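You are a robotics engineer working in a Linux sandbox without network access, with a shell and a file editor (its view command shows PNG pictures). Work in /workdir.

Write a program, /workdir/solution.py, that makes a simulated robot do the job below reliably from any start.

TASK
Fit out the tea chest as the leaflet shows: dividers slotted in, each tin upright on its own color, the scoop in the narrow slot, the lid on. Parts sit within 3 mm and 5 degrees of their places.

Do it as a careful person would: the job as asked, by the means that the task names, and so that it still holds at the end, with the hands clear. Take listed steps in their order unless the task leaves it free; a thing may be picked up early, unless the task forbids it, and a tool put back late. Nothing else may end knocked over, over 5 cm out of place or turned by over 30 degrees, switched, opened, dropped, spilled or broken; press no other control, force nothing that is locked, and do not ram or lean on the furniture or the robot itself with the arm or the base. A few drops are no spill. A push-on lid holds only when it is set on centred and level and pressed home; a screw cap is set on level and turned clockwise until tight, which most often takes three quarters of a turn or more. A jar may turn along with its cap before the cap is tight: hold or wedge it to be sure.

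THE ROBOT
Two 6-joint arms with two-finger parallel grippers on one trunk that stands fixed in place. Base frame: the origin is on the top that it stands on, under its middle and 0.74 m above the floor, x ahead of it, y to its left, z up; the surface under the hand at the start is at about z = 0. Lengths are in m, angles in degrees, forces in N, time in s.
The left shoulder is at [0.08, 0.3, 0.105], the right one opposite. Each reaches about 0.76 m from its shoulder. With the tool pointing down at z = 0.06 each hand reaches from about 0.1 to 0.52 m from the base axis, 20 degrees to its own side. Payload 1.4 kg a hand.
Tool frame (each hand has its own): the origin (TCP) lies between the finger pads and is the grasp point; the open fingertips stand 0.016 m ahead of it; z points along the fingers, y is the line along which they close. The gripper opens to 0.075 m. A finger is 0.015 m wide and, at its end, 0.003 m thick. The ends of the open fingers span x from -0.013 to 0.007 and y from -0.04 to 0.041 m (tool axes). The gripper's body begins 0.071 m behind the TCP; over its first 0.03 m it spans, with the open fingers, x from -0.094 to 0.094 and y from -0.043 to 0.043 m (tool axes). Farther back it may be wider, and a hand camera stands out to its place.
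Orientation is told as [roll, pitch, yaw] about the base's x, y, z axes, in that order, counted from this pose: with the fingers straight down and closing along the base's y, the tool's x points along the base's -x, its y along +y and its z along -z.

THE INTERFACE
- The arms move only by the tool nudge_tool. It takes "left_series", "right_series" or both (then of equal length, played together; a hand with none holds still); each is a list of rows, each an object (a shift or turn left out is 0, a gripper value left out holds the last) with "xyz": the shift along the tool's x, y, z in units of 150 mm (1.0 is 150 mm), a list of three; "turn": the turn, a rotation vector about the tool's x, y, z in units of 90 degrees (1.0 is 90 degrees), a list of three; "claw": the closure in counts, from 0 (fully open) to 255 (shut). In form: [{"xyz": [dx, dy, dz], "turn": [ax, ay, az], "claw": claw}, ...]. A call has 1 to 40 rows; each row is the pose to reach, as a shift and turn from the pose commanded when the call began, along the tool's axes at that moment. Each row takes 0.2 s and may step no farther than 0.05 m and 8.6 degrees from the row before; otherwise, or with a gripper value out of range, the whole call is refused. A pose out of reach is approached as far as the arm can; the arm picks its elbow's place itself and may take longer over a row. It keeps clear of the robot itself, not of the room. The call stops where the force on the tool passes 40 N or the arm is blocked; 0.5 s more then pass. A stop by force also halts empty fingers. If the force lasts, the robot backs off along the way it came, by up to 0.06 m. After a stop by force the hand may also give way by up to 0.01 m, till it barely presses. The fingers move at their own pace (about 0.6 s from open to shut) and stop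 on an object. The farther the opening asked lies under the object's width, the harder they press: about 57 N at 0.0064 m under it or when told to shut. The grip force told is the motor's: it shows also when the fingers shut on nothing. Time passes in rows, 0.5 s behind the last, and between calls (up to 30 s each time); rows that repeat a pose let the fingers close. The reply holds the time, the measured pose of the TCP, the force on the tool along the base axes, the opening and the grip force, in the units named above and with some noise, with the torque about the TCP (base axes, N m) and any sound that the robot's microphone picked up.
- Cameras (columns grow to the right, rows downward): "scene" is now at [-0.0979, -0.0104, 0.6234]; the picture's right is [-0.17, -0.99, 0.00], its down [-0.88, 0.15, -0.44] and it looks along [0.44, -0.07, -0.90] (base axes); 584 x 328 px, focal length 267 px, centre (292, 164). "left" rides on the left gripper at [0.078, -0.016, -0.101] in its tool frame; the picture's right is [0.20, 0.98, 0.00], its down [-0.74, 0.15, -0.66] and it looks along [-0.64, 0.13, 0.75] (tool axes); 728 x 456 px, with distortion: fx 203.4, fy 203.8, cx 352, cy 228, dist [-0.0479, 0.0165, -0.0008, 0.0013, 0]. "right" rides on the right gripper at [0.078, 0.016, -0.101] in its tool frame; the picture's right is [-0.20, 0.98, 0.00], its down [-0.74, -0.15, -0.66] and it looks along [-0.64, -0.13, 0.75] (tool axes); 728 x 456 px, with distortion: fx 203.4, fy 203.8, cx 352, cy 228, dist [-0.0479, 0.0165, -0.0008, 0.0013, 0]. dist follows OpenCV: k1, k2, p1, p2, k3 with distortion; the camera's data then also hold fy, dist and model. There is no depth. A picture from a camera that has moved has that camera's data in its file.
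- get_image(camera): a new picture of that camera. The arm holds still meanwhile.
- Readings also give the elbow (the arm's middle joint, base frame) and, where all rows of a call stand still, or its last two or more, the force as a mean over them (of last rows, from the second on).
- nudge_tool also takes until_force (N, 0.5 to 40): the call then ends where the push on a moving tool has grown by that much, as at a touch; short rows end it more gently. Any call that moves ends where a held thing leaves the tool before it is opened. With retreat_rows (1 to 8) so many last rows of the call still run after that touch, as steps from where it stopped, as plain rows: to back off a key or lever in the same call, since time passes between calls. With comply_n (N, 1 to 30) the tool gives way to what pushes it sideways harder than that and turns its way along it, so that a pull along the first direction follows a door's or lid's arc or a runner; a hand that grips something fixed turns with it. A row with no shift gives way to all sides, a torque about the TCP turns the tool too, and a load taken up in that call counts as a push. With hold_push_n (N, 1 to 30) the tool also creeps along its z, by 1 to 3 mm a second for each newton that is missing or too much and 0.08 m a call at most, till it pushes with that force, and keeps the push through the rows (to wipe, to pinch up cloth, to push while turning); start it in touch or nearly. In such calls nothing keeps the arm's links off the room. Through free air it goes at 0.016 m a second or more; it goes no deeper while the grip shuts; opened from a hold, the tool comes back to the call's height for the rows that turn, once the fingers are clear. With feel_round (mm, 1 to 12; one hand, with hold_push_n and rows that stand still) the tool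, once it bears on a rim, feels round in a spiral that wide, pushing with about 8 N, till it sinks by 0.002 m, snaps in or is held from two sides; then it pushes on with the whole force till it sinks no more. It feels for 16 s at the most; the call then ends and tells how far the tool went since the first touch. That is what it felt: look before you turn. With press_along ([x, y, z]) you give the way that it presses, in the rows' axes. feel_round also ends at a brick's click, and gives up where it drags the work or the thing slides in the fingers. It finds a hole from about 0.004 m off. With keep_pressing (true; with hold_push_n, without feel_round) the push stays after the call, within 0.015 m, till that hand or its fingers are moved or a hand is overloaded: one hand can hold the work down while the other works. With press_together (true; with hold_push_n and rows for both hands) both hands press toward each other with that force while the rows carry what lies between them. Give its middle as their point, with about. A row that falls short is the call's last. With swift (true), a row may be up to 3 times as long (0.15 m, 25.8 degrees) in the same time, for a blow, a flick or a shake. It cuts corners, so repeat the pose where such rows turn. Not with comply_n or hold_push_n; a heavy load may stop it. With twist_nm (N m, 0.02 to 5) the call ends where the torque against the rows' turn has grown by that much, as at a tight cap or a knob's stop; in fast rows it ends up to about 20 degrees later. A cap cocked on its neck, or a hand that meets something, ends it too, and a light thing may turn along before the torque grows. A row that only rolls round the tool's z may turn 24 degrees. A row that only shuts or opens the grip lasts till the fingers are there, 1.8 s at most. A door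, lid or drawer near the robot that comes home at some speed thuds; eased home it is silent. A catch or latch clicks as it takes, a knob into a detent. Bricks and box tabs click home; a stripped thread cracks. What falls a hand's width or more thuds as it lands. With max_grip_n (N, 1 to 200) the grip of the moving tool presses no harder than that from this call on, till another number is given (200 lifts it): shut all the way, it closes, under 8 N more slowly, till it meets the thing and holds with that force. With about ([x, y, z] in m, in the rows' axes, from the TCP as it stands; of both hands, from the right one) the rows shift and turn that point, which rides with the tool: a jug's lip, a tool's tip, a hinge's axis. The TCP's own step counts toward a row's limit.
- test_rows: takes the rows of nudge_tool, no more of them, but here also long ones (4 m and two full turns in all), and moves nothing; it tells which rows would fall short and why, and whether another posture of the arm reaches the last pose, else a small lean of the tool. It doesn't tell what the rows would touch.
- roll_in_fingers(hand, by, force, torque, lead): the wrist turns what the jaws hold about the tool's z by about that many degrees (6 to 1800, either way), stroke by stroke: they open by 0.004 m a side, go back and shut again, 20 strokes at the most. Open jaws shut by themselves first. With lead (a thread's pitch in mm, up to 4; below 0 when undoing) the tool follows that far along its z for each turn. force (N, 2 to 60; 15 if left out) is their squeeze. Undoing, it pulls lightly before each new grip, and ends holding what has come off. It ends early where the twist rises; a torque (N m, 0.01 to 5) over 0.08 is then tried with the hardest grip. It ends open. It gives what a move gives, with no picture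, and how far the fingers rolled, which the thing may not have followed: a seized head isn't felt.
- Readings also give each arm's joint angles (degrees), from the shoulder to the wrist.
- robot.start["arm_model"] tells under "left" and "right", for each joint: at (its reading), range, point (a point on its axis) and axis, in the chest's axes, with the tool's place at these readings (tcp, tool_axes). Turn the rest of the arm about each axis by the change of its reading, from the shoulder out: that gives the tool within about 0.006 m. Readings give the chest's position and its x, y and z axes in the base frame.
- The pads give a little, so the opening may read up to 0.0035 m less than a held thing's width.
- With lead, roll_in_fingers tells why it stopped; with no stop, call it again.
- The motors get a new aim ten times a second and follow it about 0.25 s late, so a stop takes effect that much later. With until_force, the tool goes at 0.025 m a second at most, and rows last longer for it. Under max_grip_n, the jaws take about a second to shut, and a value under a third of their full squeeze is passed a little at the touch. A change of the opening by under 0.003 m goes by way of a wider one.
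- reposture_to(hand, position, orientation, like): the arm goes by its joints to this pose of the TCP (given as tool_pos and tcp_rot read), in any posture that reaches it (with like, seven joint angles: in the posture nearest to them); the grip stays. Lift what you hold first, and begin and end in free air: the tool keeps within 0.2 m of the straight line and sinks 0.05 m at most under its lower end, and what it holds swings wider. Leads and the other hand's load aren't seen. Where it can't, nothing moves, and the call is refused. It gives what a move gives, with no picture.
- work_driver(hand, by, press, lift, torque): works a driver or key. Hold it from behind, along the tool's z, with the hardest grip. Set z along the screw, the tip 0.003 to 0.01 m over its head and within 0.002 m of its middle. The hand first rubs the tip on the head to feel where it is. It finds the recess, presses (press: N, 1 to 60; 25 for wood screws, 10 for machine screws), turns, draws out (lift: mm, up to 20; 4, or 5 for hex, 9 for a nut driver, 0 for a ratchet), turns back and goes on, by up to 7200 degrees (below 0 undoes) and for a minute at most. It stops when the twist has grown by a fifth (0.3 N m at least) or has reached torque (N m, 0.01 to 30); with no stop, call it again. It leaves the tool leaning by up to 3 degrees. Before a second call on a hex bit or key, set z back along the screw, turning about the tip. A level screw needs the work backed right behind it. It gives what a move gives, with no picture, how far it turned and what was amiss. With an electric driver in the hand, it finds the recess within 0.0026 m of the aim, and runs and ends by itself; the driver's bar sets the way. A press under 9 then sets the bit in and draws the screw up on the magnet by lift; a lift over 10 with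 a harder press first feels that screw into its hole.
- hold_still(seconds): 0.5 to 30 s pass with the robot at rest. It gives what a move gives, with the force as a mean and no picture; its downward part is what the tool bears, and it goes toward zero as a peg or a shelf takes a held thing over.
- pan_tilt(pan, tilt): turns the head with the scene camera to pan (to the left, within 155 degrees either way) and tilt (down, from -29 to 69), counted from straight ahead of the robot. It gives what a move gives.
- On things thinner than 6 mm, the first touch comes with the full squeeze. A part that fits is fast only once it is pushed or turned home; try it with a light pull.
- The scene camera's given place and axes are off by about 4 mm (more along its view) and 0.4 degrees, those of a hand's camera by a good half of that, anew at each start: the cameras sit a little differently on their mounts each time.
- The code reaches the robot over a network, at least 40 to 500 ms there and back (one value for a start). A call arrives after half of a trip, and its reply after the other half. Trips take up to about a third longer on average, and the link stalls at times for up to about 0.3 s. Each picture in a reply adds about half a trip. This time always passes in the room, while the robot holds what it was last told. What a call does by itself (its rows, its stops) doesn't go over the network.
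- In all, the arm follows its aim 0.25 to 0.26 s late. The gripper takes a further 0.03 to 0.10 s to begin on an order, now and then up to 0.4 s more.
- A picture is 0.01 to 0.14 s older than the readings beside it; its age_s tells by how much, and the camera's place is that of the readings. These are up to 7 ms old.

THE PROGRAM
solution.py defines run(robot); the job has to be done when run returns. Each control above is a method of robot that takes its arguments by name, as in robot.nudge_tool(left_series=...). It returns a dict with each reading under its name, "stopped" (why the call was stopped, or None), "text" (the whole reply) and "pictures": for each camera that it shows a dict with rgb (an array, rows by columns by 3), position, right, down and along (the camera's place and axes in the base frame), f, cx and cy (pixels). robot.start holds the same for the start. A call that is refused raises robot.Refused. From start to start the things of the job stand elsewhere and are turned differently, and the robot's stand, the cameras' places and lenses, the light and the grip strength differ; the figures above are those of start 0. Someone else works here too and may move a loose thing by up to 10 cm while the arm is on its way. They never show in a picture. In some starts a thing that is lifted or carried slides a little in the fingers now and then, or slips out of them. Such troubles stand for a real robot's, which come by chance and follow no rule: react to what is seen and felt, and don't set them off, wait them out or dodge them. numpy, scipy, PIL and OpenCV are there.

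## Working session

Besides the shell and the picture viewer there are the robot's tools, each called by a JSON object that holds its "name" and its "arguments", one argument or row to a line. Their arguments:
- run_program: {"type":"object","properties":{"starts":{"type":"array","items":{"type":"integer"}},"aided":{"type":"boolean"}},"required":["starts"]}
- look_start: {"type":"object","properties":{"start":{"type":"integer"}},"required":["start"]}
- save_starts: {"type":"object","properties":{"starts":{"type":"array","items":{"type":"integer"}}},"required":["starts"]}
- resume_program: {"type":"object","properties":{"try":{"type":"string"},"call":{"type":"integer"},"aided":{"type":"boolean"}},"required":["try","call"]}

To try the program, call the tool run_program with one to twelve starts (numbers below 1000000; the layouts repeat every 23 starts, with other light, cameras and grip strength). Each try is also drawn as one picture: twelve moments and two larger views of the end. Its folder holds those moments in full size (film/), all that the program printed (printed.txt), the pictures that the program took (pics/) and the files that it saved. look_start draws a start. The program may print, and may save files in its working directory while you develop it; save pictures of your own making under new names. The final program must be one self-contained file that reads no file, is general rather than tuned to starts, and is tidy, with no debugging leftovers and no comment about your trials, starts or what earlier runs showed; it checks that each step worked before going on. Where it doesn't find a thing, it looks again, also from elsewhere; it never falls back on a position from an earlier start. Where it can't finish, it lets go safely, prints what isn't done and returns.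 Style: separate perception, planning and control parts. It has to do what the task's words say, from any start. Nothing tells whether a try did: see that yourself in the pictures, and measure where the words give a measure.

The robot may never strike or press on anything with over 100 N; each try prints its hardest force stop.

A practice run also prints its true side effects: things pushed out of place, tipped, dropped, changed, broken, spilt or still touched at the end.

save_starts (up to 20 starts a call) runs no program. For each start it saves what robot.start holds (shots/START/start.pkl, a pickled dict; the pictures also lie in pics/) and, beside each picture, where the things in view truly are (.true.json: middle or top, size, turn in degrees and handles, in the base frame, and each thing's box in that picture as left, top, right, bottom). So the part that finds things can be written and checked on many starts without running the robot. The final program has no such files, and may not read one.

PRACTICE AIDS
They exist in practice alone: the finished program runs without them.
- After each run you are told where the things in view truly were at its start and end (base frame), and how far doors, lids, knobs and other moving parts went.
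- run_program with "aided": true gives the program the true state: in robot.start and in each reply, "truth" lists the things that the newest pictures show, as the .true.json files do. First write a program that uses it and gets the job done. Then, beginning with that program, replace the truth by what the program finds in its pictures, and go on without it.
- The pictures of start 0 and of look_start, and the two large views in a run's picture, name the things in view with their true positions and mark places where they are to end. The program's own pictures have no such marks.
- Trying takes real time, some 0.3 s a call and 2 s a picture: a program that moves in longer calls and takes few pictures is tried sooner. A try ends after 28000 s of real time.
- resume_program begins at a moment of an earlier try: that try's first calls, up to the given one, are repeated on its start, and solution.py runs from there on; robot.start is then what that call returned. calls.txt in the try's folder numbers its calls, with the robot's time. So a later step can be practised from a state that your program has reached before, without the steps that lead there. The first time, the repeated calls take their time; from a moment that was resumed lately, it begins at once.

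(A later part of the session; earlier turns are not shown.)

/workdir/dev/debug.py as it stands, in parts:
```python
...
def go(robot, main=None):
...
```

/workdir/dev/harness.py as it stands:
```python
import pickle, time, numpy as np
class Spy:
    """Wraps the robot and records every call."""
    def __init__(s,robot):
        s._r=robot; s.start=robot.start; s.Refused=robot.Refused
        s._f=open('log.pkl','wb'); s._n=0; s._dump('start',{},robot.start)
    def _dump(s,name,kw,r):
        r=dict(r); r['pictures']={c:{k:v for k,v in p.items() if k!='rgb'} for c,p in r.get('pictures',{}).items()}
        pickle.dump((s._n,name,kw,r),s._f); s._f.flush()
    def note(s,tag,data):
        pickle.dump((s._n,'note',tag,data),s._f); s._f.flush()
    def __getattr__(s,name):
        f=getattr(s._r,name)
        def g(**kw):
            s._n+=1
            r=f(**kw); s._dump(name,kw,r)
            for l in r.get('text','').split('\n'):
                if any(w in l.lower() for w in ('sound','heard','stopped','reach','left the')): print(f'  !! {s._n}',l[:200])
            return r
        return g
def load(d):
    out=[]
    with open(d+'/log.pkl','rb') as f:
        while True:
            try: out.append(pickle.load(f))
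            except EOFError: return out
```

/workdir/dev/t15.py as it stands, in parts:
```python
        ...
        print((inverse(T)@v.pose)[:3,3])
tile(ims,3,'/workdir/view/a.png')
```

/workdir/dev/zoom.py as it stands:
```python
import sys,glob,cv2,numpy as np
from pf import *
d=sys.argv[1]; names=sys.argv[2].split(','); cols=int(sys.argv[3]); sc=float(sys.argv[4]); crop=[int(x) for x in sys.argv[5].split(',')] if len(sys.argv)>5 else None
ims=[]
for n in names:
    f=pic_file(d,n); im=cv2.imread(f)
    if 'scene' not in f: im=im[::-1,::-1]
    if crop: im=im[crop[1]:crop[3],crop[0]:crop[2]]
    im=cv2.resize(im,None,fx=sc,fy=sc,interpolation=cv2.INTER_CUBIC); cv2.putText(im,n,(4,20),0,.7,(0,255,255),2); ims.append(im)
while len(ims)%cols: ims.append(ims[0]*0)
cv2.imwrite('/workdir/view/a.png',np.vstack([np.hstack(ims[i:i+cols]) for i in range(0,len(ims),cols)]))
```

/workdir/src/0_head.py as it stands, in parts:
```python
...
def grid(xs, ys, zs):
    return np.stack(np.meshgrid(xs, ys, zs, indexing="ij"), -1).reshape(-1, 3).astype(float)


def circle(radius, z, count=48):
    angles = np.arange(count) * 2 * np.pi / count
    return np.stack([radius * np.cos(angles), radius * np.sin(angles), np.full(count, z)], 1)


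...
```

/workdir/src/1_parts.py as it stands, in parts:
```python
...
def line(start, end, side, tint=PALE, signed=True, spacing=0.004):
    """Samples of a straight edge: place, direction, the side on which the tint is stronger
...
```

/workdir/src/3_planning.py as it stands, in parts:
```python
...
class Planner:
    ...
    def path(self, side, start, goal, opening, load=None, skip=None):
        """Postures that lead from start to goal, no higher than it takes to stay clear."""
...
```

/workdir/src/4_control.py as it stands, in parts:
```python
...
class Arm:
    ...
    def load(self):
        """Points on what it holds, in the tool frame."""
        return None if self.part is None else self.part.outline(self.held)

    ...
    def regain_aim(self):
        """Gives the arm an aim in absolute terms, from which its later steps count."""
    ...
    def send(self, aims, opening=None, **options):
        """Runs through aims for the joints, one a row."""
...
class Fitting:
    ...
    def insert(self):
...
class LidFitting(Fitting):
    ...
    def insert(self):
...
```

```bash
cd /workdir; grep -v '^    \[' runs/022_start55/trace.txt | awk '/TRIAL lean/{p=1} /TRIAL sweep/{p=0} p' | cut -c1-150 | head -60; echo; grep SLID runs/022_start55/trace.txt | cut -c1-140 | head -30
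```

```text
TRIAL lean 0 0 6 2
   hover [-0.96 -2.05  6.3 ] [-10.01   0.24   0.05]
      ends z [7.1 6.4] y [-2.1 -2. ] chest [257.4 178.1]
   touch [-0.83 -2.49  0.89] [-10.26   0.26  -0.15]
      ends z [1.7 1. ] y [-2.2 -2.7] chest [257.4 177.8]
   drag [-1.59  0.18  0.26] [-11.56   0.08  -0.04]
      ends z [0.9 0.6] y [0.3 0.2] chest [257.6 178.6]
   END [-1.71 -0.14 -4.49] [-0.4   0.69 -0.06]
      ends z [-3.4 -5.5] y [-0.  -0.2] chest [257.  177.3]
TRIAL lean -1.2 0 6 2
   hover [ 0.24 -2.93  5.17] [-9.98  0.03  0.  ]
      ends z [5.7 5.6] y [-2.9 -2.9] chest [257.  177.9]
   touch [ 2.   -3.73  0.43] [-10.16  -0.32  -0.07]
      ends z [0.4 1.4] y [-3.6 -3.8] chest [256.8 178.1]
   drag [2.14 2.6  0.05] [-11.03  -0.73  -0.12]
      ends z [-0.6  1.6] y [2.7 2.6] chest [256.8 177.9]
   END [ 3.21  0.71 -1.62] [ 0.3  -0.78  0.  ]
      ends z [-2.8 -0.5] y [0.7 0.7] chest [256.5 177.3]
TRIAL lean 1.2 0 6 2
   hover [ 0.16 -1.06  6.35] [-10.22  -0.02   0.15]
      ends z [6.8 6.8] y [-1.2 -0.8] chest [256.7 178.3]
   touch [ 0.17 -0.77 -0.25] [-10.17  -0.04  -0.08]
      ends z [0.1 0.3] y [-0.6 -0.8] chest [256.5 178.2]
   drag [ 0.55  6.42 -0.68] [-10.37  -0.42  -0.32]
      ends z [-0.9  0.4] y [6.9 6. ] chest [256.5 178.3]
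   END [ 2.9   2.48 -1.52] [ 0.21 -0.69 -0.08]
      ends z [-2.6 -0.5] y [2.6 2.4] chest [256.  177.7]
TRIAL lean 0 0.6 6 2
   hover [ 0.32 -2.34  6.33] [-10.26  -0.38   0.58]
      ends z [6.3 7.3] y [-3.2 -1.4] chest [256.3 178.4]
   touch [ 2.03 -2.76 -0.61] [-10.34  -0.19   0.64]
      ends z [-0.4  0. ] y [-3.7 -1.7] chest [256.3 178.5]
   drag [ 1.69  5.23 -1.22] [-10.43  -0.8    0.61]
      ends z [-1.9  0.3] y [4.3 6.3] chest [256.2 178.3]
   END [ 3.16  1.04 -2.29] [ 0.2  -0.73  0.63]
      ends z [-3.4 -1.2] y [0.1 2. ] chest [256.  178.1]
TRIAL lean 0 -0.6 6 2
   hover [-0.13 -1.59  5.63] [-9.91  0.38 -0.57]
      ends z [6.6 5.6] y [-0.6 -2.5] chest [256.2 178.5]
   touch [ 0.97 -2.28 -1.06] [-10.01   0.03  -0.66]
      ends z [-0.7 -0.6] y [-1.3 -3.2] chest [255.6 178.4]
   drag [ 1.19  4.75 -0.63] [-10.34  -0.34  -0.77]
      ends z [-0.8  0.4] y [5.9 3.7] chest [256.2 178.5]
   END [ 3.02 -0.24 -2.49] [-0.03 -0.79 -0.52]
      ends z [-3.7 -1.3] y [ 0.5 -1. ] chest [256.  178.3]

    [021] held SLID 0.76 / 0.90 n 85 tries 2 d [ 0.7 -0.  -1.2] [-0.  0. -0.]
    [036] held SLID 0.22 / 0.82 n 82 tries 13 d [ 0.3  0.  -0.3] [-0.  3.  0.]
    [038] held SLID 0.15 / 0.81 n 80 tries 13 d [ 0.6 -0.  -1. ] [-0.   3.4 -0. ]
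    [047] held SLID 0.69 / 0.82 n 79 tries 2 d [-0.1 -0.   0.1] [-0.  -1.2 -0. ]
    [055] held SLID 0.50 / 0.80 n 78 tries 13 d [0.1 0.  0.1] [-0.  -1.9 -0. ]
    [156] held SLID 0.58 / 0.84 n 82 tries 13 d [-1.   0.   0.7] [-0.  -1.7 -0. ]
```

```bash
cd /workdir; grep -v '^    \[' runs/022_start46/trace.txt | awk '/TRIAL lean/{p=1} /TRIAL sweep/{p=0} p' | cut -c1-150 | head -48; for r in 021_start59 021_start51; do echo $r; grep -v '^    \[' runs/$r/trace.txt | awk '/== long/{p=1} /== blue/{p=0} p' | cut -c1-120 | head -44; done
```

```text
TRIAL lean 0 0 6 2
   hover [-0.35 -1.36  6.04] [-9.86 -0.29  0.06]
      ends z [6.  6.9] y [-1.4 -1.2] chest [ 243.5 -178.4]
   touch [-0.88 -2.03 -0.13] [-10.28   0.41  -0.02]
      ends z [ 0.9 -0.3] y [-1.9 -2.1] chest [ 243.5 -178.6]
   drag [-0.69  2.07 -0.17] [-11.18   0.36   0.82]
      ends z [ 1.  -0.3] y [0.9 3.3] chest [ 243.5 -178.7]
   END [ 0.93 -0.95 -3.46] [-0.18 -0.04 -0.32]
      ends z [-3.5 -3.4] y [-0.5 -1.4] chest [ 243.7 -179.4]
TRIAL lean -1.2 0 6 2
   hover [-0.72 -2.76  5.79] [-9.94  0.24  0.2 ]
      ends z [6.6 5.8] y [-3.  -2.5] chest [ 244.1 -178.9]
   touch [-0.79 -2.85 -0.03] [-9.9   0.4  -0.08]
      ends z [ 1.  -0.2] y [-2.6 -3. ] chest [ 243.6 -178.7]
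   drag [-1.61  1.49 -0.23] [-10.89   0.18   0.61]
      ends z [ 0.6 -0.1] y [0.6 2.4] chest [ 243.1 -178.9]
   END [ 1.28 -0.83 -3.14] [-0.42  0.02 -0.19]
      ends z [-3.1 -3.1] y [-0.5 -1.1] chest [ 243.4 -179.8]
TRIAL lean 1.2 0 6 2
   hover [ 0.22 -0.26  6.29] [-9.89 -0.22 -0.01]
      ends z [6.4 7. ] y [-0.2 -0.2] chest [ 243.2 -179.4]
   touch [-0.87 -0.37 -1.2 ] [-10.08   0.34  -0.01]
      ends z [-0.3 -1.3] y [-0.3 -0.4] chest [ 243.1 -179.5]
   drag [-1.15  2.11  0.13] [-11.49   0.21   0.75]
      ends z [1.1 0.2] y [1.1 3.2] chest [ 242.7 -179.4]
   END [ 1.1  -0.22 -3.51] [-0.85  0.   -0.36]
      ends z [-3.5 -3.5] y [ 0.3 -0.8] chest [ 242.9 -180. ]
TRIAL lean 0 0.6 6 2
   hover [ 0.93 -1.75  6.75] [-9.69 -0.11  0.82]
      ends z [7.1 7.2] y [-3.  -0.5] chest [ 243.  -179.8]
   touch [-2.15 -1.59 -0.35] [-10.31   0.43   0.53]
      ends z [ 0.8 -0.6] y [-2.3 -0.8] chest [ 242.9 -179.9]
   drag [-1.25  2.11 -0.47] [-11.13   0.19   1.14]
      ends z [ 0.5 -0.4] y [0.5 3.8] chest [ 242.5 -180. ]
   END [-0.22 -0.51 -4.08] [-0.7   0.18  0.03]
      ends z [-3.8 -4.3] y [-0.6 -0.5] chest [ 242.8 -180.2]
TRIAL lean 0 -0.6 6 2
   hover [-0.61 -2.1   5.47] [-9.84  0.27 -0.29]
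      ends z [6.3 5.5] y [-1.6 -2.5] chest [ 242.8 -180. ]
   touch [-0.42 -1.38 -3.06] [-9.97  0.06 -0.76]
      ends z [-2.6 -2.6] y [-0.2 -2.5] chest [ 242.7 -179.8]
   drag [ 0.69  0.5  -0.83] [-11.33  -0.04   0.12]
      ends z [-0.4 -0.3] y [0.4 0.7] chest [ 242.2 -180. ]
   END [-0.07 -0.9  -3.61] [-0.57 -0.15 -0.96]
      ends z [-3.8 -3.4] y [ 0.5 -2.3] chest [ 242.5 -180.7]
021_start59
== long divider
  plan long divider -1  0.19
  width 0.0042 held vs plan [-1.1 -0.1  0.3] [0.3 0.5 0.4] [-37.   6. 117.  57.   0.  53.]
  plan long divider -1  0.12
  seat [ 23.  13. 109.  59.  -1. -62.]
   line [-0.44  0.47 -0.35] [ 0.02 -0.11 -0.03]
   sink 32 [ 0.09 -0.59 -0.7 ] [-0.07 -0.06 -0.09]
   sink 4 [-0.35 -0.39 -0.12] [-0.12  0.01 -0.1 ]
  PLACED [-0.38 -0.07 -0.04] [-0.03  0.   -0.04]
== first short divider
  plan first short divider -1  0.08
  width 0.0042 held vs plan [-0.4 -0.1 -0.3] [-0.2 -0.   0.2] [-46.   3. 120.  57.  -0.  44.]
  plan first short divider -1  0.02
  seat [15. 27. 90. 64.  0. 21.]
   line [-0.37  0.32  0.2 ] [ 0.14 -0.18  0.33]
   sink 32 [ 0.26  0.48 -1.19] [-0.28  0.32  0.16]
   sink 4 [-0.19  0.16  1.17] [-0.4   0.13 -0.03]
  PLACED [-0.1   0.08  0.01] [ 0.2   0.   -0.17]
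== second short divider
  plan second short divider -1  0.06
  width 0.0042 held vs plan [-0.2 -0.1  0.9] [-0.1 -0.1  0.2] [-52.  -1. 124.  57.   0.  39.]
  plan second short divider -1  0.0
  seat [ 7. 23. 95. 62.  0. 12.]
   line [-1.03  0.25 -1.06] [ 0.15 -0.05  0.08]
   sink 32 [-1.39  0.32  3.55] [0.1  2.31 0.02]
   line [-0.61 -0.36 -0.02] [-0.09 -0.1  -0.11]
   sink 32 [ 0.49 -0.27  0.06] [-0.11 -0.38 -0.18]
   sink 4 [ 0.51 -0.33  0.7 ] [-0.25 -0.32 -0.2 ]
  PLACED [-0.39 -0.38  0.04] [-0.16 -0.   -0.35]
021_start51
== long divider
  plan long divider -1  0.17
  SETBACK the divider rest isn't where it was
  find 019 {'div': np.float64(0.89)}
  plan long divider -1  0.17
  width 0.0042 held vs plan [ 0.1 -0.3 -0.9] [-0.3 -0.2  0.1] [ 31.  -8. 131.  58.   0. -56.]
  plan long divider -1  0.09
  seat [48. 27. 89. 64. -0. 56.]
   line [-0.37  0.63  1.14] [-0.11  0.13  0.  ]
   sink 32 [-0.27 -0.42  0.37] [-0.16  0.24 -0.03]
   sink 4 [-0.27 -0.43  1.02] [-0.13  0.24 -0.01]
  PLACED [ 0.2  -0.19 -0.02] [-0.2  -0.   -0.22]
== first short divider
  plan first short divider -1  0.19
  width 0.0042 held vs plan [-0.3 -0.3 -1.7] [-0.4 -0.   0. ] [ 38. -15. 136.  56.  -4. -43.]
  plan first short divider -1  0.03
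  seat [ 54.  31.  83.  61.  -3. -29.]
   line [ 0.5  -0.61 -0.58] [-0.06 -0.31 -0.04]
   sink 32 [ 0.   -0.04  2.92] [ 0.47 -0.   -0.02]
   sink 4 [-0.2   0.28  1.15] [ 0.57  0.07 -0.03]
  PLACED [0.29 0.19 0.01] [ 0.11  0.   -0.27]
== second short divider
  plan second short divider -1  0.3
  width 0.0042 held vs plan [-0.1 -0.4  0.1] [-0.4  0.5  0.1] [ 50. -16. 136.  59.  -0. -31.]
  plan second short divider -1  0.01
  seat [ 62.  31.  83.  65.   0. -19.]
   line [ 0.94  0.19 -0.73] [ 0.02 -0.18  0.04]
   sink 32 [0.09 0.06 2.39] [0.1  0.01 0.02]
   sink 4 [0.03 0.12 0.96] [0.24 0.39 0.03]
  PLACED [0.18 0.25 0.  ] [ 0.17 -0.   -0.15]
```

```bash
cd /workdir; grep -n '^==\|line\|sink\|PLACED\|^    \[0[01][0-9]\]' runs/021_start59/trace.txt | cut -c1-110 | head -50; ls runs/021_start59/film | head -20; cat dev/pf.py
```

```text
12:== long divider
30:   line [-0.44  0.47 -0.35] [ 0.02 -0.11 -0.03]
33:   sink 32 [ 0.09 -0.59 -0.7 ] [-0.07 -0.06 -0.09]
36:   sink 4 [-0.35 -0.39 -0.12] [-0.12  0.01 -0.1 ]
39:  PLACED [-0.38 -0.07 -0.04] [-0.03  0.   -0.04]
40:== first short divider
57:   line [-0.37  0.32  0.2 ] [ 0.14 -0.18  0.33]
60:   sink 32 [ 0.26  0.48 -1.19] [-0.28  0.32  0.16]
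63:   sink 4 [-0.19  0.16  1.17] [-0.4   0.13 -0.03]
66:  PLACED [-0.1   0.08  0.01] [ 0.2   0.   -0.17]
67:== second short divider
84:   line [-1.03  0.25 -1.06] [ 0.15 -0.05  0.08]
87:   sink 32 [-1.39  0.32  3.55] [0.1  2.31 0.02]
94:   line [-0.61 -0.36 -0.02] [-0.09 -0.1  -0.11]
99:   sink 32 [ 0.49 -0.27  0.06] [-0.11 -0.38 -0.18]
102:   sink 4 [ 0.51 -0.33  0.7 ] [-0.25 -0.32 -0.2 ]
107:  PLACED [-0.39 -0.38  0.04] [-0.16 -0.   -0.35]
108:== blue tin
127:   line [-0.69 -0.24  0.31] [0.15 0.13 0.02]
130:   sink 32 [-0.03 -0.88 -0.32] [ 0.05  0.01 -0.01]
133:   sink 4 [ 0.26 -1.07 -0.36] [ 0.02  0.01 -0.01]
136:  PLACED [-0.27 -1.92  0.  ] [-0.01 -0.    0.03]
137:== green tin
154:   line [ 0.2   0.82 -0.03] [0.3  0.13 0.07]
157:   sink 32 [ 0.32  1.19 -0.85] [0.25 0.11 0.07]
160:   sink 4 [ 0.48  0.85 -1.3 ] [ 0.16 -0.13  0.02]
163:  PLACED [-1.09  0.58 -0.03] [0.   0.01 0.04]
164:== red tin
179:   line [0.   0.17 0.09] [-0.26  0.02 -0.08]
182:   sink 32 [ 0.52 -0.12  1.24] [-0.35  0.06 -0.09]
185:   sink 4 [0.4  0.26 1.04] [-0.12  0.26 -0.04]
188:  PLACED [ 0.97  1.15 -0.23] [ 0.12 -0.09 -0.03]
189:== black tin
206:   line [ 0.98 -0.21 -2.79] [ 0.03 -0.54  0.02]
209:   sink 32 [ 1.01 -0.87 -0.01] [ 0.07 -0.41  0.  ]
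212:   sink 4 [ 0.19 -0.87 -0.41] [ 0.07  0.06 -0.02]
215:  PLACED [-0.1  -1.09 -0.22] [ 0.02  0.01 -0.04]
216:== purple tin
231:   line [-0.81  0.42 -0.5 ] [ 0.35  0.1  -0.08]
234:   sink 32 [ 0.52 -0.8  -0.72] [-0.28  0.02  0.19]
237:   sink 4 [ 0.1  -0.31  0.45] [-0.4   0.08  0.24]
240:  PLACED [ 0.3   0.45 -0.12] [ 0.18 -0.02 -0.01]
241:== yellow tin
255:   line [-1.57  0.26  0.31] [ 0.23  0.1  -0.02]
258:   line [ 0.39  1.03 -0.09] [-0.04  0.06 -0.05]
261:   sink 32 [ 0.36  0.99 -0.27] [-0.01  0.02 -0.06]
264:   sink 4 [0.89 0.09 0.4 ] [-0.32 -0.1  -0.06]
267:  PLACED [ 0.89  0.2  -0.16] [ 0.01  0.15 -0.28]
268:== scoop
327:   line [-0.22  0.78 -0.08] [ 0.23 -0.1  -0.12]
00_0s.png
01_19s.png
02_62s.png
03_105s.png
04_135s.png
05_179s.png
06_226s.png
07_283s.png
08_353s.png
09_524s.png
10_645s.png
11_791s.png
import glob,os
def run_dir(run): return sorted(glob.glob(f'/workdir/runs/{run}*'))[0]
def names(run): return sorted(int(os.path.basename(f)[:-4]) for f in glob.glob(run_dir(run)+'/ov/*.pkl'))
def pic_file(run,n):
    fs=[f for f in glob.glob(run_dir(run)+'/pics/*.png') if 'scene' not in f and not os.path.basename(f).startswith('000_')]
    fs.sort(key=lambda f:int(os.path.basename(f).split('_')[0]))
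    return fs[names(run).index(int(n))]
```

```bash
cd /workdir; grep -n '\[[0-9][0-9][0-9]\]' runs/021_start59/trace.txt | cut -c1-110 | head -36
```

```text
14:    [038] divider rest r0 sup 0.76 n 447 d [-1.2  2.8  0.8] [-1.4  1.9 -2.1]
15:    [038] long divider within sup 0.65 n 135 [-0.28 -0.08 -0.  ] [-0.   0.  -0.1]
16:    [040] divider rest r0 sup 0.72 n 457 d [-0.1  0.2  0.6] [0.  0.2 0. ]
17:    [040] long divider within sup 0.56 n 167 [-0.21 -0.   -0.  ] [ 0.  0. -0.]
18:    [043] divider rest r0 sup 0.74 n 369 d [ 0.2 -0.6 -0.1] [-0.2  0.3 -0.3]
19:    [043] long divider within sup 0.78 n 89 [ 0.01 -0.02  0.  ] [-0.2  0.   0.1]
23:    [046] held same 0.72 / 0.73 n 80 tries 2 d [0.2 0.  1.1] [-0.   1.2  0. ]
24:    [046] chest r0 sup 0.20 n 202 d [-0.   1.1 -4.8] [-1.3 -0.4 -0.3]
25:    [046] chest r0.04 sup 0.89 n 826 d [ 3.  14.2 -0.4] [ 0.2 -0.1 -0.3]
26:    [048] held same 0.67 / 0.75 n 81 tries 2 d [0.6 0.  0.2] [-0.   0.7  0. ]
27:    [048] chest r0 sup 0.90 n 866 d [-0.6  0.4 -0.3] [ 0.1 -0.  -0.1]
28:    [050] held same 0.65 / 0.74 n 80 tries 2 d [-0.1 -0.   2. ] [-0.   1.9 -0. ]
29:    [050] chest r0 sup 0.87 n 804 d [ 0.  -0.1 -0.1] [-0.1 -0.1 -0. ]
31:    [052] held same 0.67 / 0.77 n 83 tries 2 d [ 0.8  0.  -0.2] [-0.   0.5  0. ]
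32:    [052] chest r0 sup 0.86 n 764 d [-0.2  0.1  0. ] [-0.  -0.   0.1]
34:    [054] held same 0.68 / 0.79 n 84 tries 2 d [-0.1 -0.   1.7] [-0.   1.5  0. ]
35:    [054] chest r0 sup 0.88 n 710 d [0.1 0.4 0.6] [-0.1 -0.1  0. ]
37:    [058] chest r0 sup 0.82 n 1015 d [ 0.6 -1.   0.4] [-0. -0. -0.]
38:    [058] long divider within sup 0.72 n 195 [-0.38 -0.07 -0.04] [-0.  0. -0.]
42:    [060] divider rest r0 sup 0.92 n 361 d [-0.9  1.1  0.6] [ 0.  -0.2  0.9]
43:    [060] first short divider within sup 0.80 n 147 [-0.04  0.04  0.03] [ 0.1  0.  -0. ]
44:    [062] divider rest r0 sup 0.88 n 343 d [ 0.5 -0.2  0.2] [-0.1 -0.1 -0.1]
45:    [062] first short divider within sup 0.79 n 140 [-0.02  0.03  0.03] [ 0.1  0.  -0. ]
46:    [065] divider rest r0 sup 0.93 n 299 d [ 0.2 -0.3  0. ] [ 0.1 -0.1  0.1]
47:    [065] first short divider within sup 0.99 n 95 [-0.04 -0.04  0.05] [ 0.3  0.  -0.3]
51:    [068] held same 0.96 / 0.96 n 89 tries 2 d [ 0.1  0.  -0.7] [ 0.  -0.6  0. ]
52:    [068] chest r0 sup 0.76 n 899 d [-0.9 -0.8  0.3] [-0.1  0.2  0. ]
53:    [070] held same 0.93 / 0.93 n 91 tries 2 d [ 0.1  0.1 -0.5] [-0.  -0.4  0. ]
54:    [070] chest r0 sup 0.76 n 891 d [-0.3  0.1  0.4] [-0.   0.2  0.1]
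55:    [072] held same 0.93 / 0.92 n 90 tries 2 d [ 0.   0.1 -0.5] [-0.  -0.5  0. ]
56:    [072] chest r0 sup 0.77 n 878 d [-0.4 -0.  -0.5] [-0.2  0.  -0.1]
58:    [074] held same 0.93 / 0.92 n 89 tries 2 d [ 0.1  0.  -0.6] [-0.  -0.6  0. ]
59:    [074] chest r0 sup 0.75 n 861 d [ 0.4 -0.1 -0.1] [-0.1  0.1 -0. ]
61:    [076] held same 0.94 / 0.94 n 82 tries 2 d [-0.   0.  -0.3] [ 0.  -0.4  0. ]
62:    [076] chest r0 sup 0.75 n 817 d [-0.1  0.1 -0.2] [-0.1  0.1 -0. ]
64:    [080] chest r0 sup 0.73 n 1085 d [-0.  -0.9  0.6] [-0.1  0.   0.1]
```

```bash
cd /workdir; python dev/zoom.py 021_start59 38,40,62,74 2 1.1; cp view/a.png view/b.png; python dev/zoom.py 021_start59 40,62 2 3 220,90,540,330
```

```text
(no output)
```

View /workdir/view/b.png

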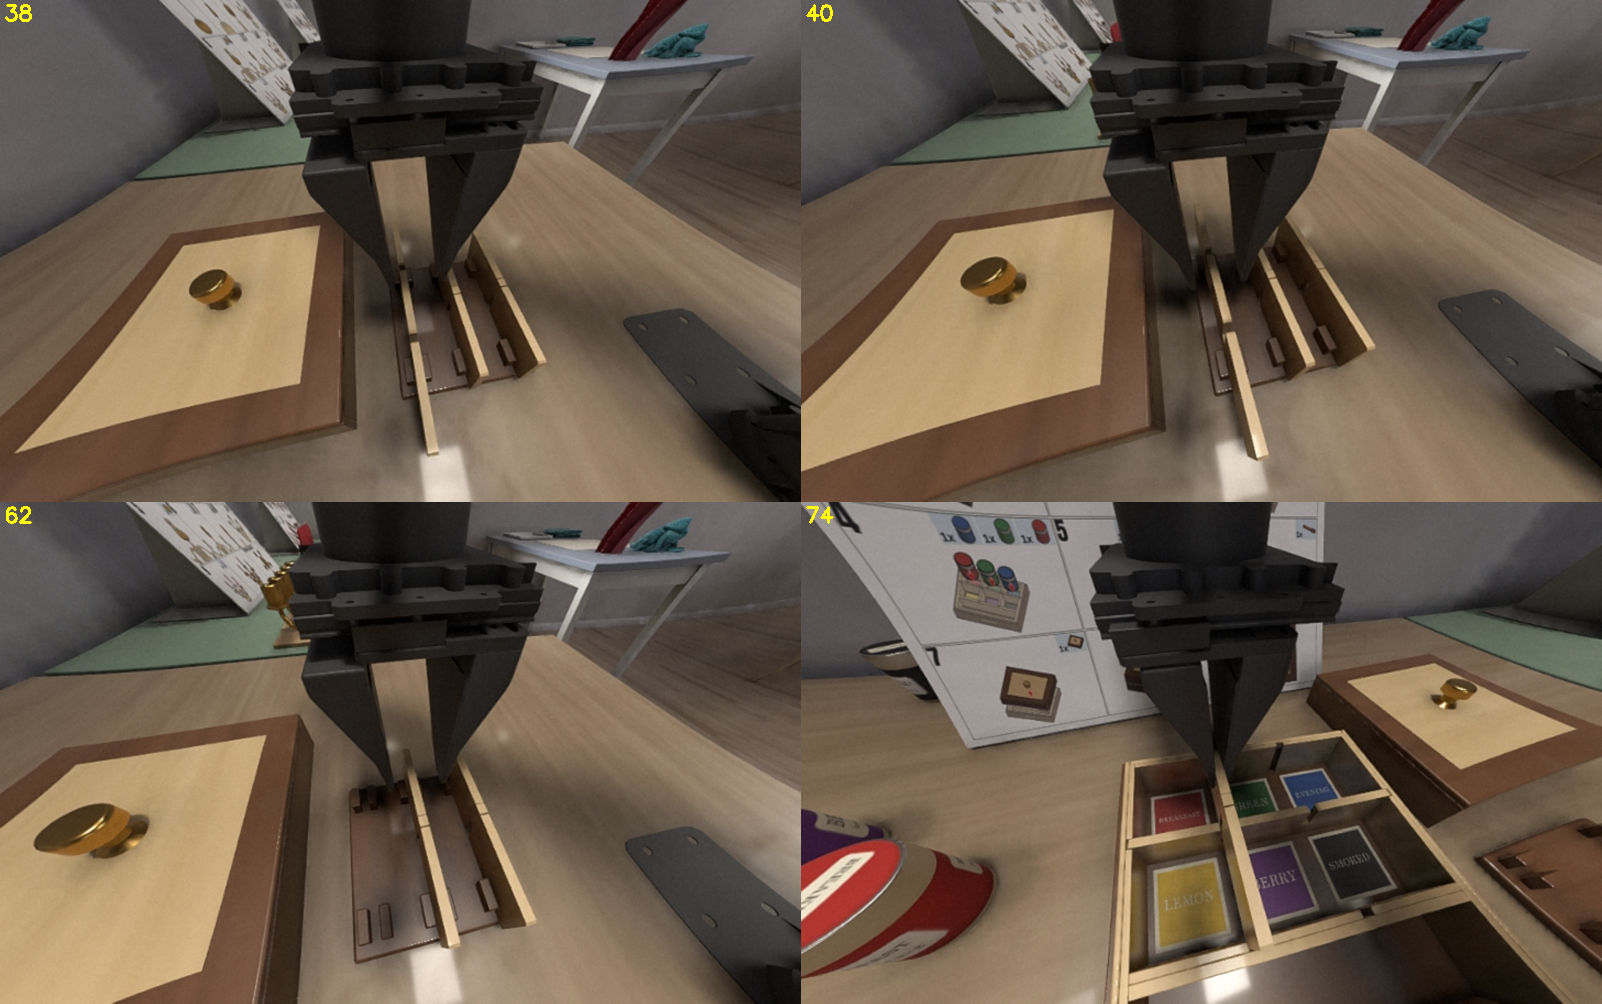

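```bash
cd /workdir; cat > dev/x5.py <<'EOF'
from lib import *
def main(robot):
    J=Job(robot); w=J.workplace; rec=[]
    for side in (-1,1):
        arm=J.arms[side]; arm.regain_aim()
        q0=arm.aim.copy()
        def step(d,rows=1,tag=''):
            arm.send([q0+d*DEG]*rows); rec.append((side,tag,d.copy(),np.degrees(arm.reading-q0)))
        sgn=np.array([1,1,-1,1,1,1.])
        seq=list(np.arange(0,1.51,.15))+list(np.arange(1.35,-1.51,-.15))+list(np.arange(-1.35,1.51,.15))
        for a in seq: step(a*sgn)
        for k in range(4): step(1.5*sgn,5,'hold')
        for a in (0,-1.5,0,1.5,0): step(a*sgn,2,'jump'); step(a*sgn,5,'hold')
    pickle.dump(rec,open('rec.pkl','wb'))
    r=robot.hold_still(seconds=.5); print({k:v for k,v in r.items() if k not in('text','pictures')})
EOF
cat > solution.py <<'EOF'
import sys; sys.path.insert(0,'/workdir/dev')
import debug, x5
def run(robot): debug.go(robot, x5.main)
EOF
```

```text
(no output)
```

{"name": "run_program", "arguments": {
  "starts": [46,55]
}}

```text
start 46: the program ran to its end; ended at 128 s after 133 calls; force stops 0; side effects: none; picture: runs/023_start46/film.png
truly, at the start (base frame, m): tea chest middle [0.235, -0.176, 0.023], turned 91.0 degrees; long divider middle [0.226, -0.417, 0.027], turned -87.0 degrees; short divider middle [0.19, -0.419, 0.027], turned -87.0 degrees; short divider middle [0.154, -0.421, 0.027], turned -87.0 degrees; red tea tin middle [0.317, -0.002, 0.03], turned -50.0 degrees; green tea tin middle [0.071, 0.092, 0.03], turned -37.0 degrees; blue tea tin middle [0.302, 0.17, 0.03], turned -17.0 degrees; yellow tea tin middle [0.427, 0.166, 0.03], turned 22.0 degrees; purple tea tin middle [0.067, -0.091, 0.03], turned 161.0 degrees; black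 tea tin middle [0.403, -0.082, 0.03], turned 121.0 degrees; tea scoop middle [0.215, 0.107, 0.009], turned 108.0 degrees; tea chest lid middle [0.37, -0.385, 0.032], turned -90.0 degrees; large tier middle [0.37, 0.37, 0.017], turned -90.0 degrees; small tier middle [0.205, 0.36, 0.017], turned -90.0 degrees; leaflet middle [0.569, -0.13, 0.133], turned -90.0 degrees; medium tier middle [0.39, 0.535, 0.017], turned -90.0 degrees
truly, at the end (base frame, m): tea chest middle [0.235, -0.176, 0.023], turned 91.0 degrees; long divider middle [0.226, -0.417, 0.027], turned -87.0 degrees; short divider middle [0.154, -0.421, 0.027], turned -87.0 degrees; red tea tin middle [0.317, -0.002, 0.03], turned -50.0 degrees; green tea tin middle [0.071, 0.092, 0.03], turned -37.0 degrees; blue tea tin middle [0.302, 0.17, 0.03], turned -17.0 degrees; yellow tea tin middle [0.427, 0.166, 0.03], turned 22.0 degrees; purple tea tin middle [0.067, -0.091, 0.03], turned 161.0 degrees; black tea tin middle [0.403, -0.082, 0.03], turned 121.0 degrees; tea scoop middle [0.215, 0.107, 0.009], turned 108.0 degrees; tea chest lid middle [0.37, -0.385, 0.032], turned -90.0 degrees; large tier middle [0.37, 0.37, 0.017], turned -90.0 degrees; small tier middle [0.205, 0.36, 0.017], turned -90.0 degrees; leaflet middle [0.569, -0.13, 0.133], turned -90.0 degrees; medium tier middle [0.39, 0.535, 0.017], turned -90.0 degrees; crown middle [0.225, 0.465, 0.011], turned -90.0 degrees

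start 55: the program ran to its end; ended at 162 s after 133 calls; force stops 0; side effects: none; picture: runs/023_start55/film.png
truly, at the start (base frame, m): tea chest middle [0.254, 0.184, 0.023], turned 11.0 degrees; long divider middle [0.303, -0.063, 0.027], turned -118.0 degrees; short divider middle [0.271, -0.046, 0.027], turned -118.0 degrees; short divider middle [0.24, -0.028, 0.027], turned -118.0 degrees; red tea tin middle [0.185, 0.375, 0.03], turned -148.0 degrees; green tea tin middle [0.378, 0.426, 0.03], turned 89.0 degrees; blue tea tin middle [0.451, 0.54, 0.03], turned -3.0 degrees; yellow tea tin middle [0.271, 0.398, 0.03], turned -16.0 degrees; purple tea tin middle [0.221, 0.562, 0.03], turned 143.0 degrees; black tea tin middle [0.629, 0.542, 0.03], turned -104.0 degrees; tea scoop middle [0.103, 0.463, 0.009], turned -19.0 degrees; tea chest lid middle [0.463, -0.097, 0.032], turned -4.0 degrees; candelabra arm middle [0.349, -0.416, 0.051], turned 0.0 degrees; candelabra arm middle [0.349, -0.463, 0.051], turned 0.0 degrees; small tier middle [0.255, 0.71, 0.017], turned -90.0 degrees; candelabra arm middle [0.349, -0.51, 0.051], turned 0.0 degrees
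truly, at the end (base frame, m): tea chest middle [0.254, 0.184, 0.023], turned 11.0 degrees; long divider middle [0.303, -0.063, 0.027], turned -118.0 degrees; short divider middle [0.271, -0.046, 0.027], turned -118.0 degrees; short divider middle [0.24, -0.028, 0.027], turned -118.0 degrees; red tea tin middle [0.185, 0.375, 0.03], turned -148.0 degrees; green tea tin middle [0.378, 0.426, 0.03], turned 89.0 degrees; blue tea tin middle [0.451, 0.54, 0.03], turned -3.0 degrees; yellow tea tin middle [0.271, 0.398, 0.03], turned -16.0 degrees; purple tea tin middle [0.221, 0.562, 0.03], turned 143.0 degrees; black tea tin middle [0.629, 0.542, 0.03], turned -104.0 degrees; tea scoop middle [0.103, 0.463, 0.009], turned -19.0 degrees; tea chest lid middle [0.463, -0.097, 0.032], turned -4.0 degrees; candelabra arm middle [0.349, -0.416, 0.051], turned 0.0 degrees; candelabra arm middle [0.349, -0.463, 0.051], turned 0.0 degrees; candelabra arm middle [0.349, -0.51, 0.051], turned 0.0 degrees; small tier middle [0.255, 0.71, 0.017], turned -90.0 degrees
```

```bash
cd /workdir; cat > dev/t17.py <<'EOF'
import pickle,numpy as np,matplotlib; matplotlib.use('Agg'); import matplotlib.pyplot as plt,sys
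fig,ax=plt.subplots(4,6,figsize=(18,10)); k=0
for r in sys.argv[1:]:
    rec=pickle.load(open(f'/workdir/runs/{r}/rec.pkl','rb'))
    for side in(-1,1):
        R=[x for x in rec if x[0]==side]; a=np.array([x[2] for x in R]); q=np.array([x[3] for x in R]); t=np.array([x[1] for x in R])
        for j in range(6):
            ax[k,j].plot(a[t=='',j],(a-q)[t=='',j],'.-'); ax[k,j].plot(a[t=='jump',j],(a-q)[t=='jump',j],'rx'); ax[k,j].plot(a[t=='hold',j],(a-q)[t=='hold',j],'g+'); ax[k,j].grid(); ax[k,j].set_title(f'{r} {side} j{j}',fontsize=8)
        k+=1
plt.tight_layout(); plt.savefig('/workdir/view/a.png',dpi=80)
EOF
python dev/t17.py 023_start46 023_start55 2>&1 | tail -3; tail -3 runs/023_start46/trace.txt | cut -c1-900
```

```text
    import pickle,numpy as np,matplotlib; matplotlib.use('Agg'); import matplotlib.pyplot as plt,sys
    ^^^^^^^^^^^^^^^^^^^^^^^^^^^^^^^^^^^^
ModuleNotFoundError: No module named 'matplotlib'
{'stopped': None, 'time_s': 127.8, 'left_tool_pos': [0.3984, 0.2957, 0.1404], 'left_tcp_rot': [-1.0, -2.9, 0.1], 'left_contact_force': [5.9, 1.0, 2.2], 'left_mean force': [6.55, 0.55, 2.23], 'left_torque': [-0.08, 0.06, -0.07], 'left_width': 0.0751, 'left_grip_force': 0.1, 'left_joint angles': [0.2, 22.3, 0.0, 73.9, 81.0, 89.0, 0.3], 'left_elbow': [0.1799, 0.3, 0.3489], 'right_tool_pos': [0.3987, -0.2965, 0.1406], 'right_tcp_rot': [0.4, -3.1, -1.1], 'right_contact_force': [0.6, 0.4, 0.8], 'right_mean force': [0.66, 0.19, 0.18], 'right_torque': [-0.06, 0.06, -0.08], 'right_width': 0.0751, 'right_grip_force': 0.1, 'right_joint angles': [0.2, 22.2, 0.0, 74.0, 80.7, 89.6, 1.3], 'right_elbow': [0.18, -0.2991, 0.3501], 'chest position': [0.0, 0.0001, 0.1049], 'chest axes': [[1.0, 0.0, 0.0], [0.0, 1.0, 0.0], [0.0, 0.0, 1.0]], 'head pan, tilt': [-20.2, 56.2]}
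real time 51
```

View /workdir/view/a.png

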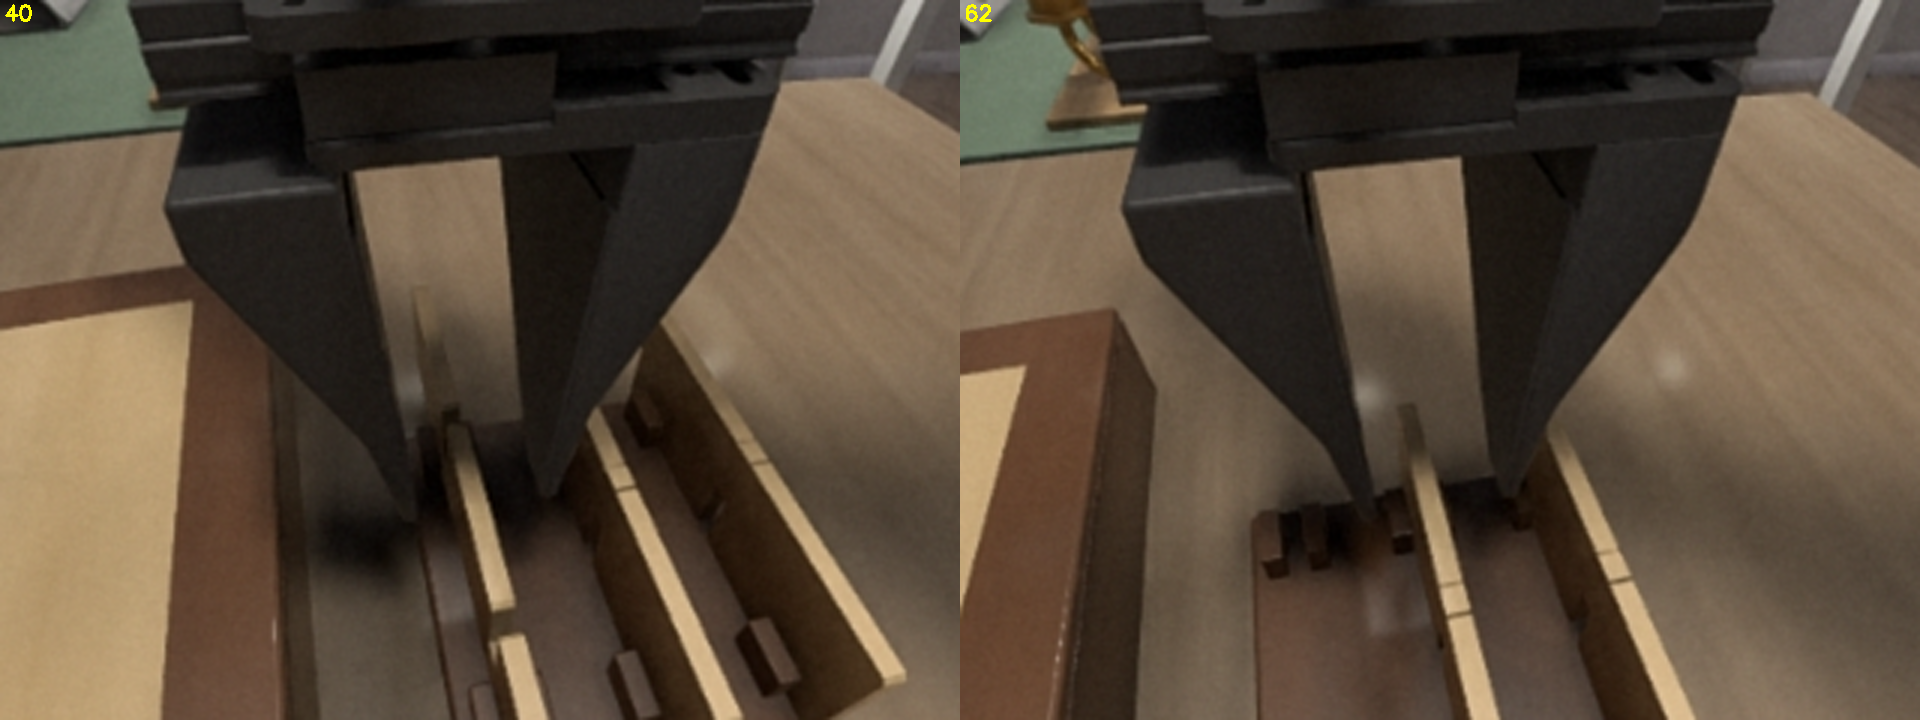

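```bash
cd /workdir; cat > dev/plot.py <<'EOF'
import cv2,numpy as np
def plot(series,title='',size=(300,220),ylim=None):
    im=np.full((size[1],size[0],3),255,np.uint8); X=np.concatenate([s[0] for s in series]); Y=np.concatenate([s[1] for s in series])
    x0,x1=X.min(),X.max(); y0,y1=ylim or (Y.min(),Y.max())
    f=lambda x,y:(int(10+(x-x0)/(x1-x0+1e-9)*(size[0]-20)),int(size[1]-10-(y-y0)/(y1-y0+1e-9)*(size[1]-30)))
    st=10**np.floor(np.log10((y1-y0)/2+1e-9)); st*=2 if (y1-y0)/st>9 else 1
    for y in np.arange(np.ceil(y0/st)*st,y1,st): cv2.line(im,f(x0,y),f(x1,y),(220,220,220)); cv2.putText(im,f'{y:.2g}' if abs(y)>1e-9 else '0',f(x0,y),0,.33,(90,90,90))
    for x,y,c,join in series:
        p=[f(a,b) for a,b in zip(x,y)]
        for q in p: cv2.circle(im,q,2,c,-1)
        if join: cv2.polylines(im,[np.array(p,np.int32)],False,c)
    cv2.putText(im,title,(4,12),0,.4,(0,0,0)); return im
EOF
cat > dev/t17.py <<'EOF'
import pickle,sys; from plot import *
rows=[]
for r in sys.argv[1:]:
    rec=pickle.load(open(f'/workdir/runs/{r}/rec.pkl','rb'))
    for side in(-1,1):
        R=[x for x in rec if x[0]==side]; a=np.array([x[2] for x in R]); q=np.array([x[3] for x in R]); t=np.array([x[1] for x in R])
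        rows.append(np.hstack([plot([(a[t==k,j],(a-q)[t==k,j],c,k=='') for k,c in(('',(200,0,0)),('jump',(0,0,255)),('hold',(0,160,0)))],f'{r} {side} j{j}',(270,220)) for j in range(6)]))
cv2.imwrite('/workdir/view/a.png',np.vstack(rows))
EOF
python dev/t17.py 023_start46 023_start55 2>&1 | tail -3
```

```text
(no output)
```

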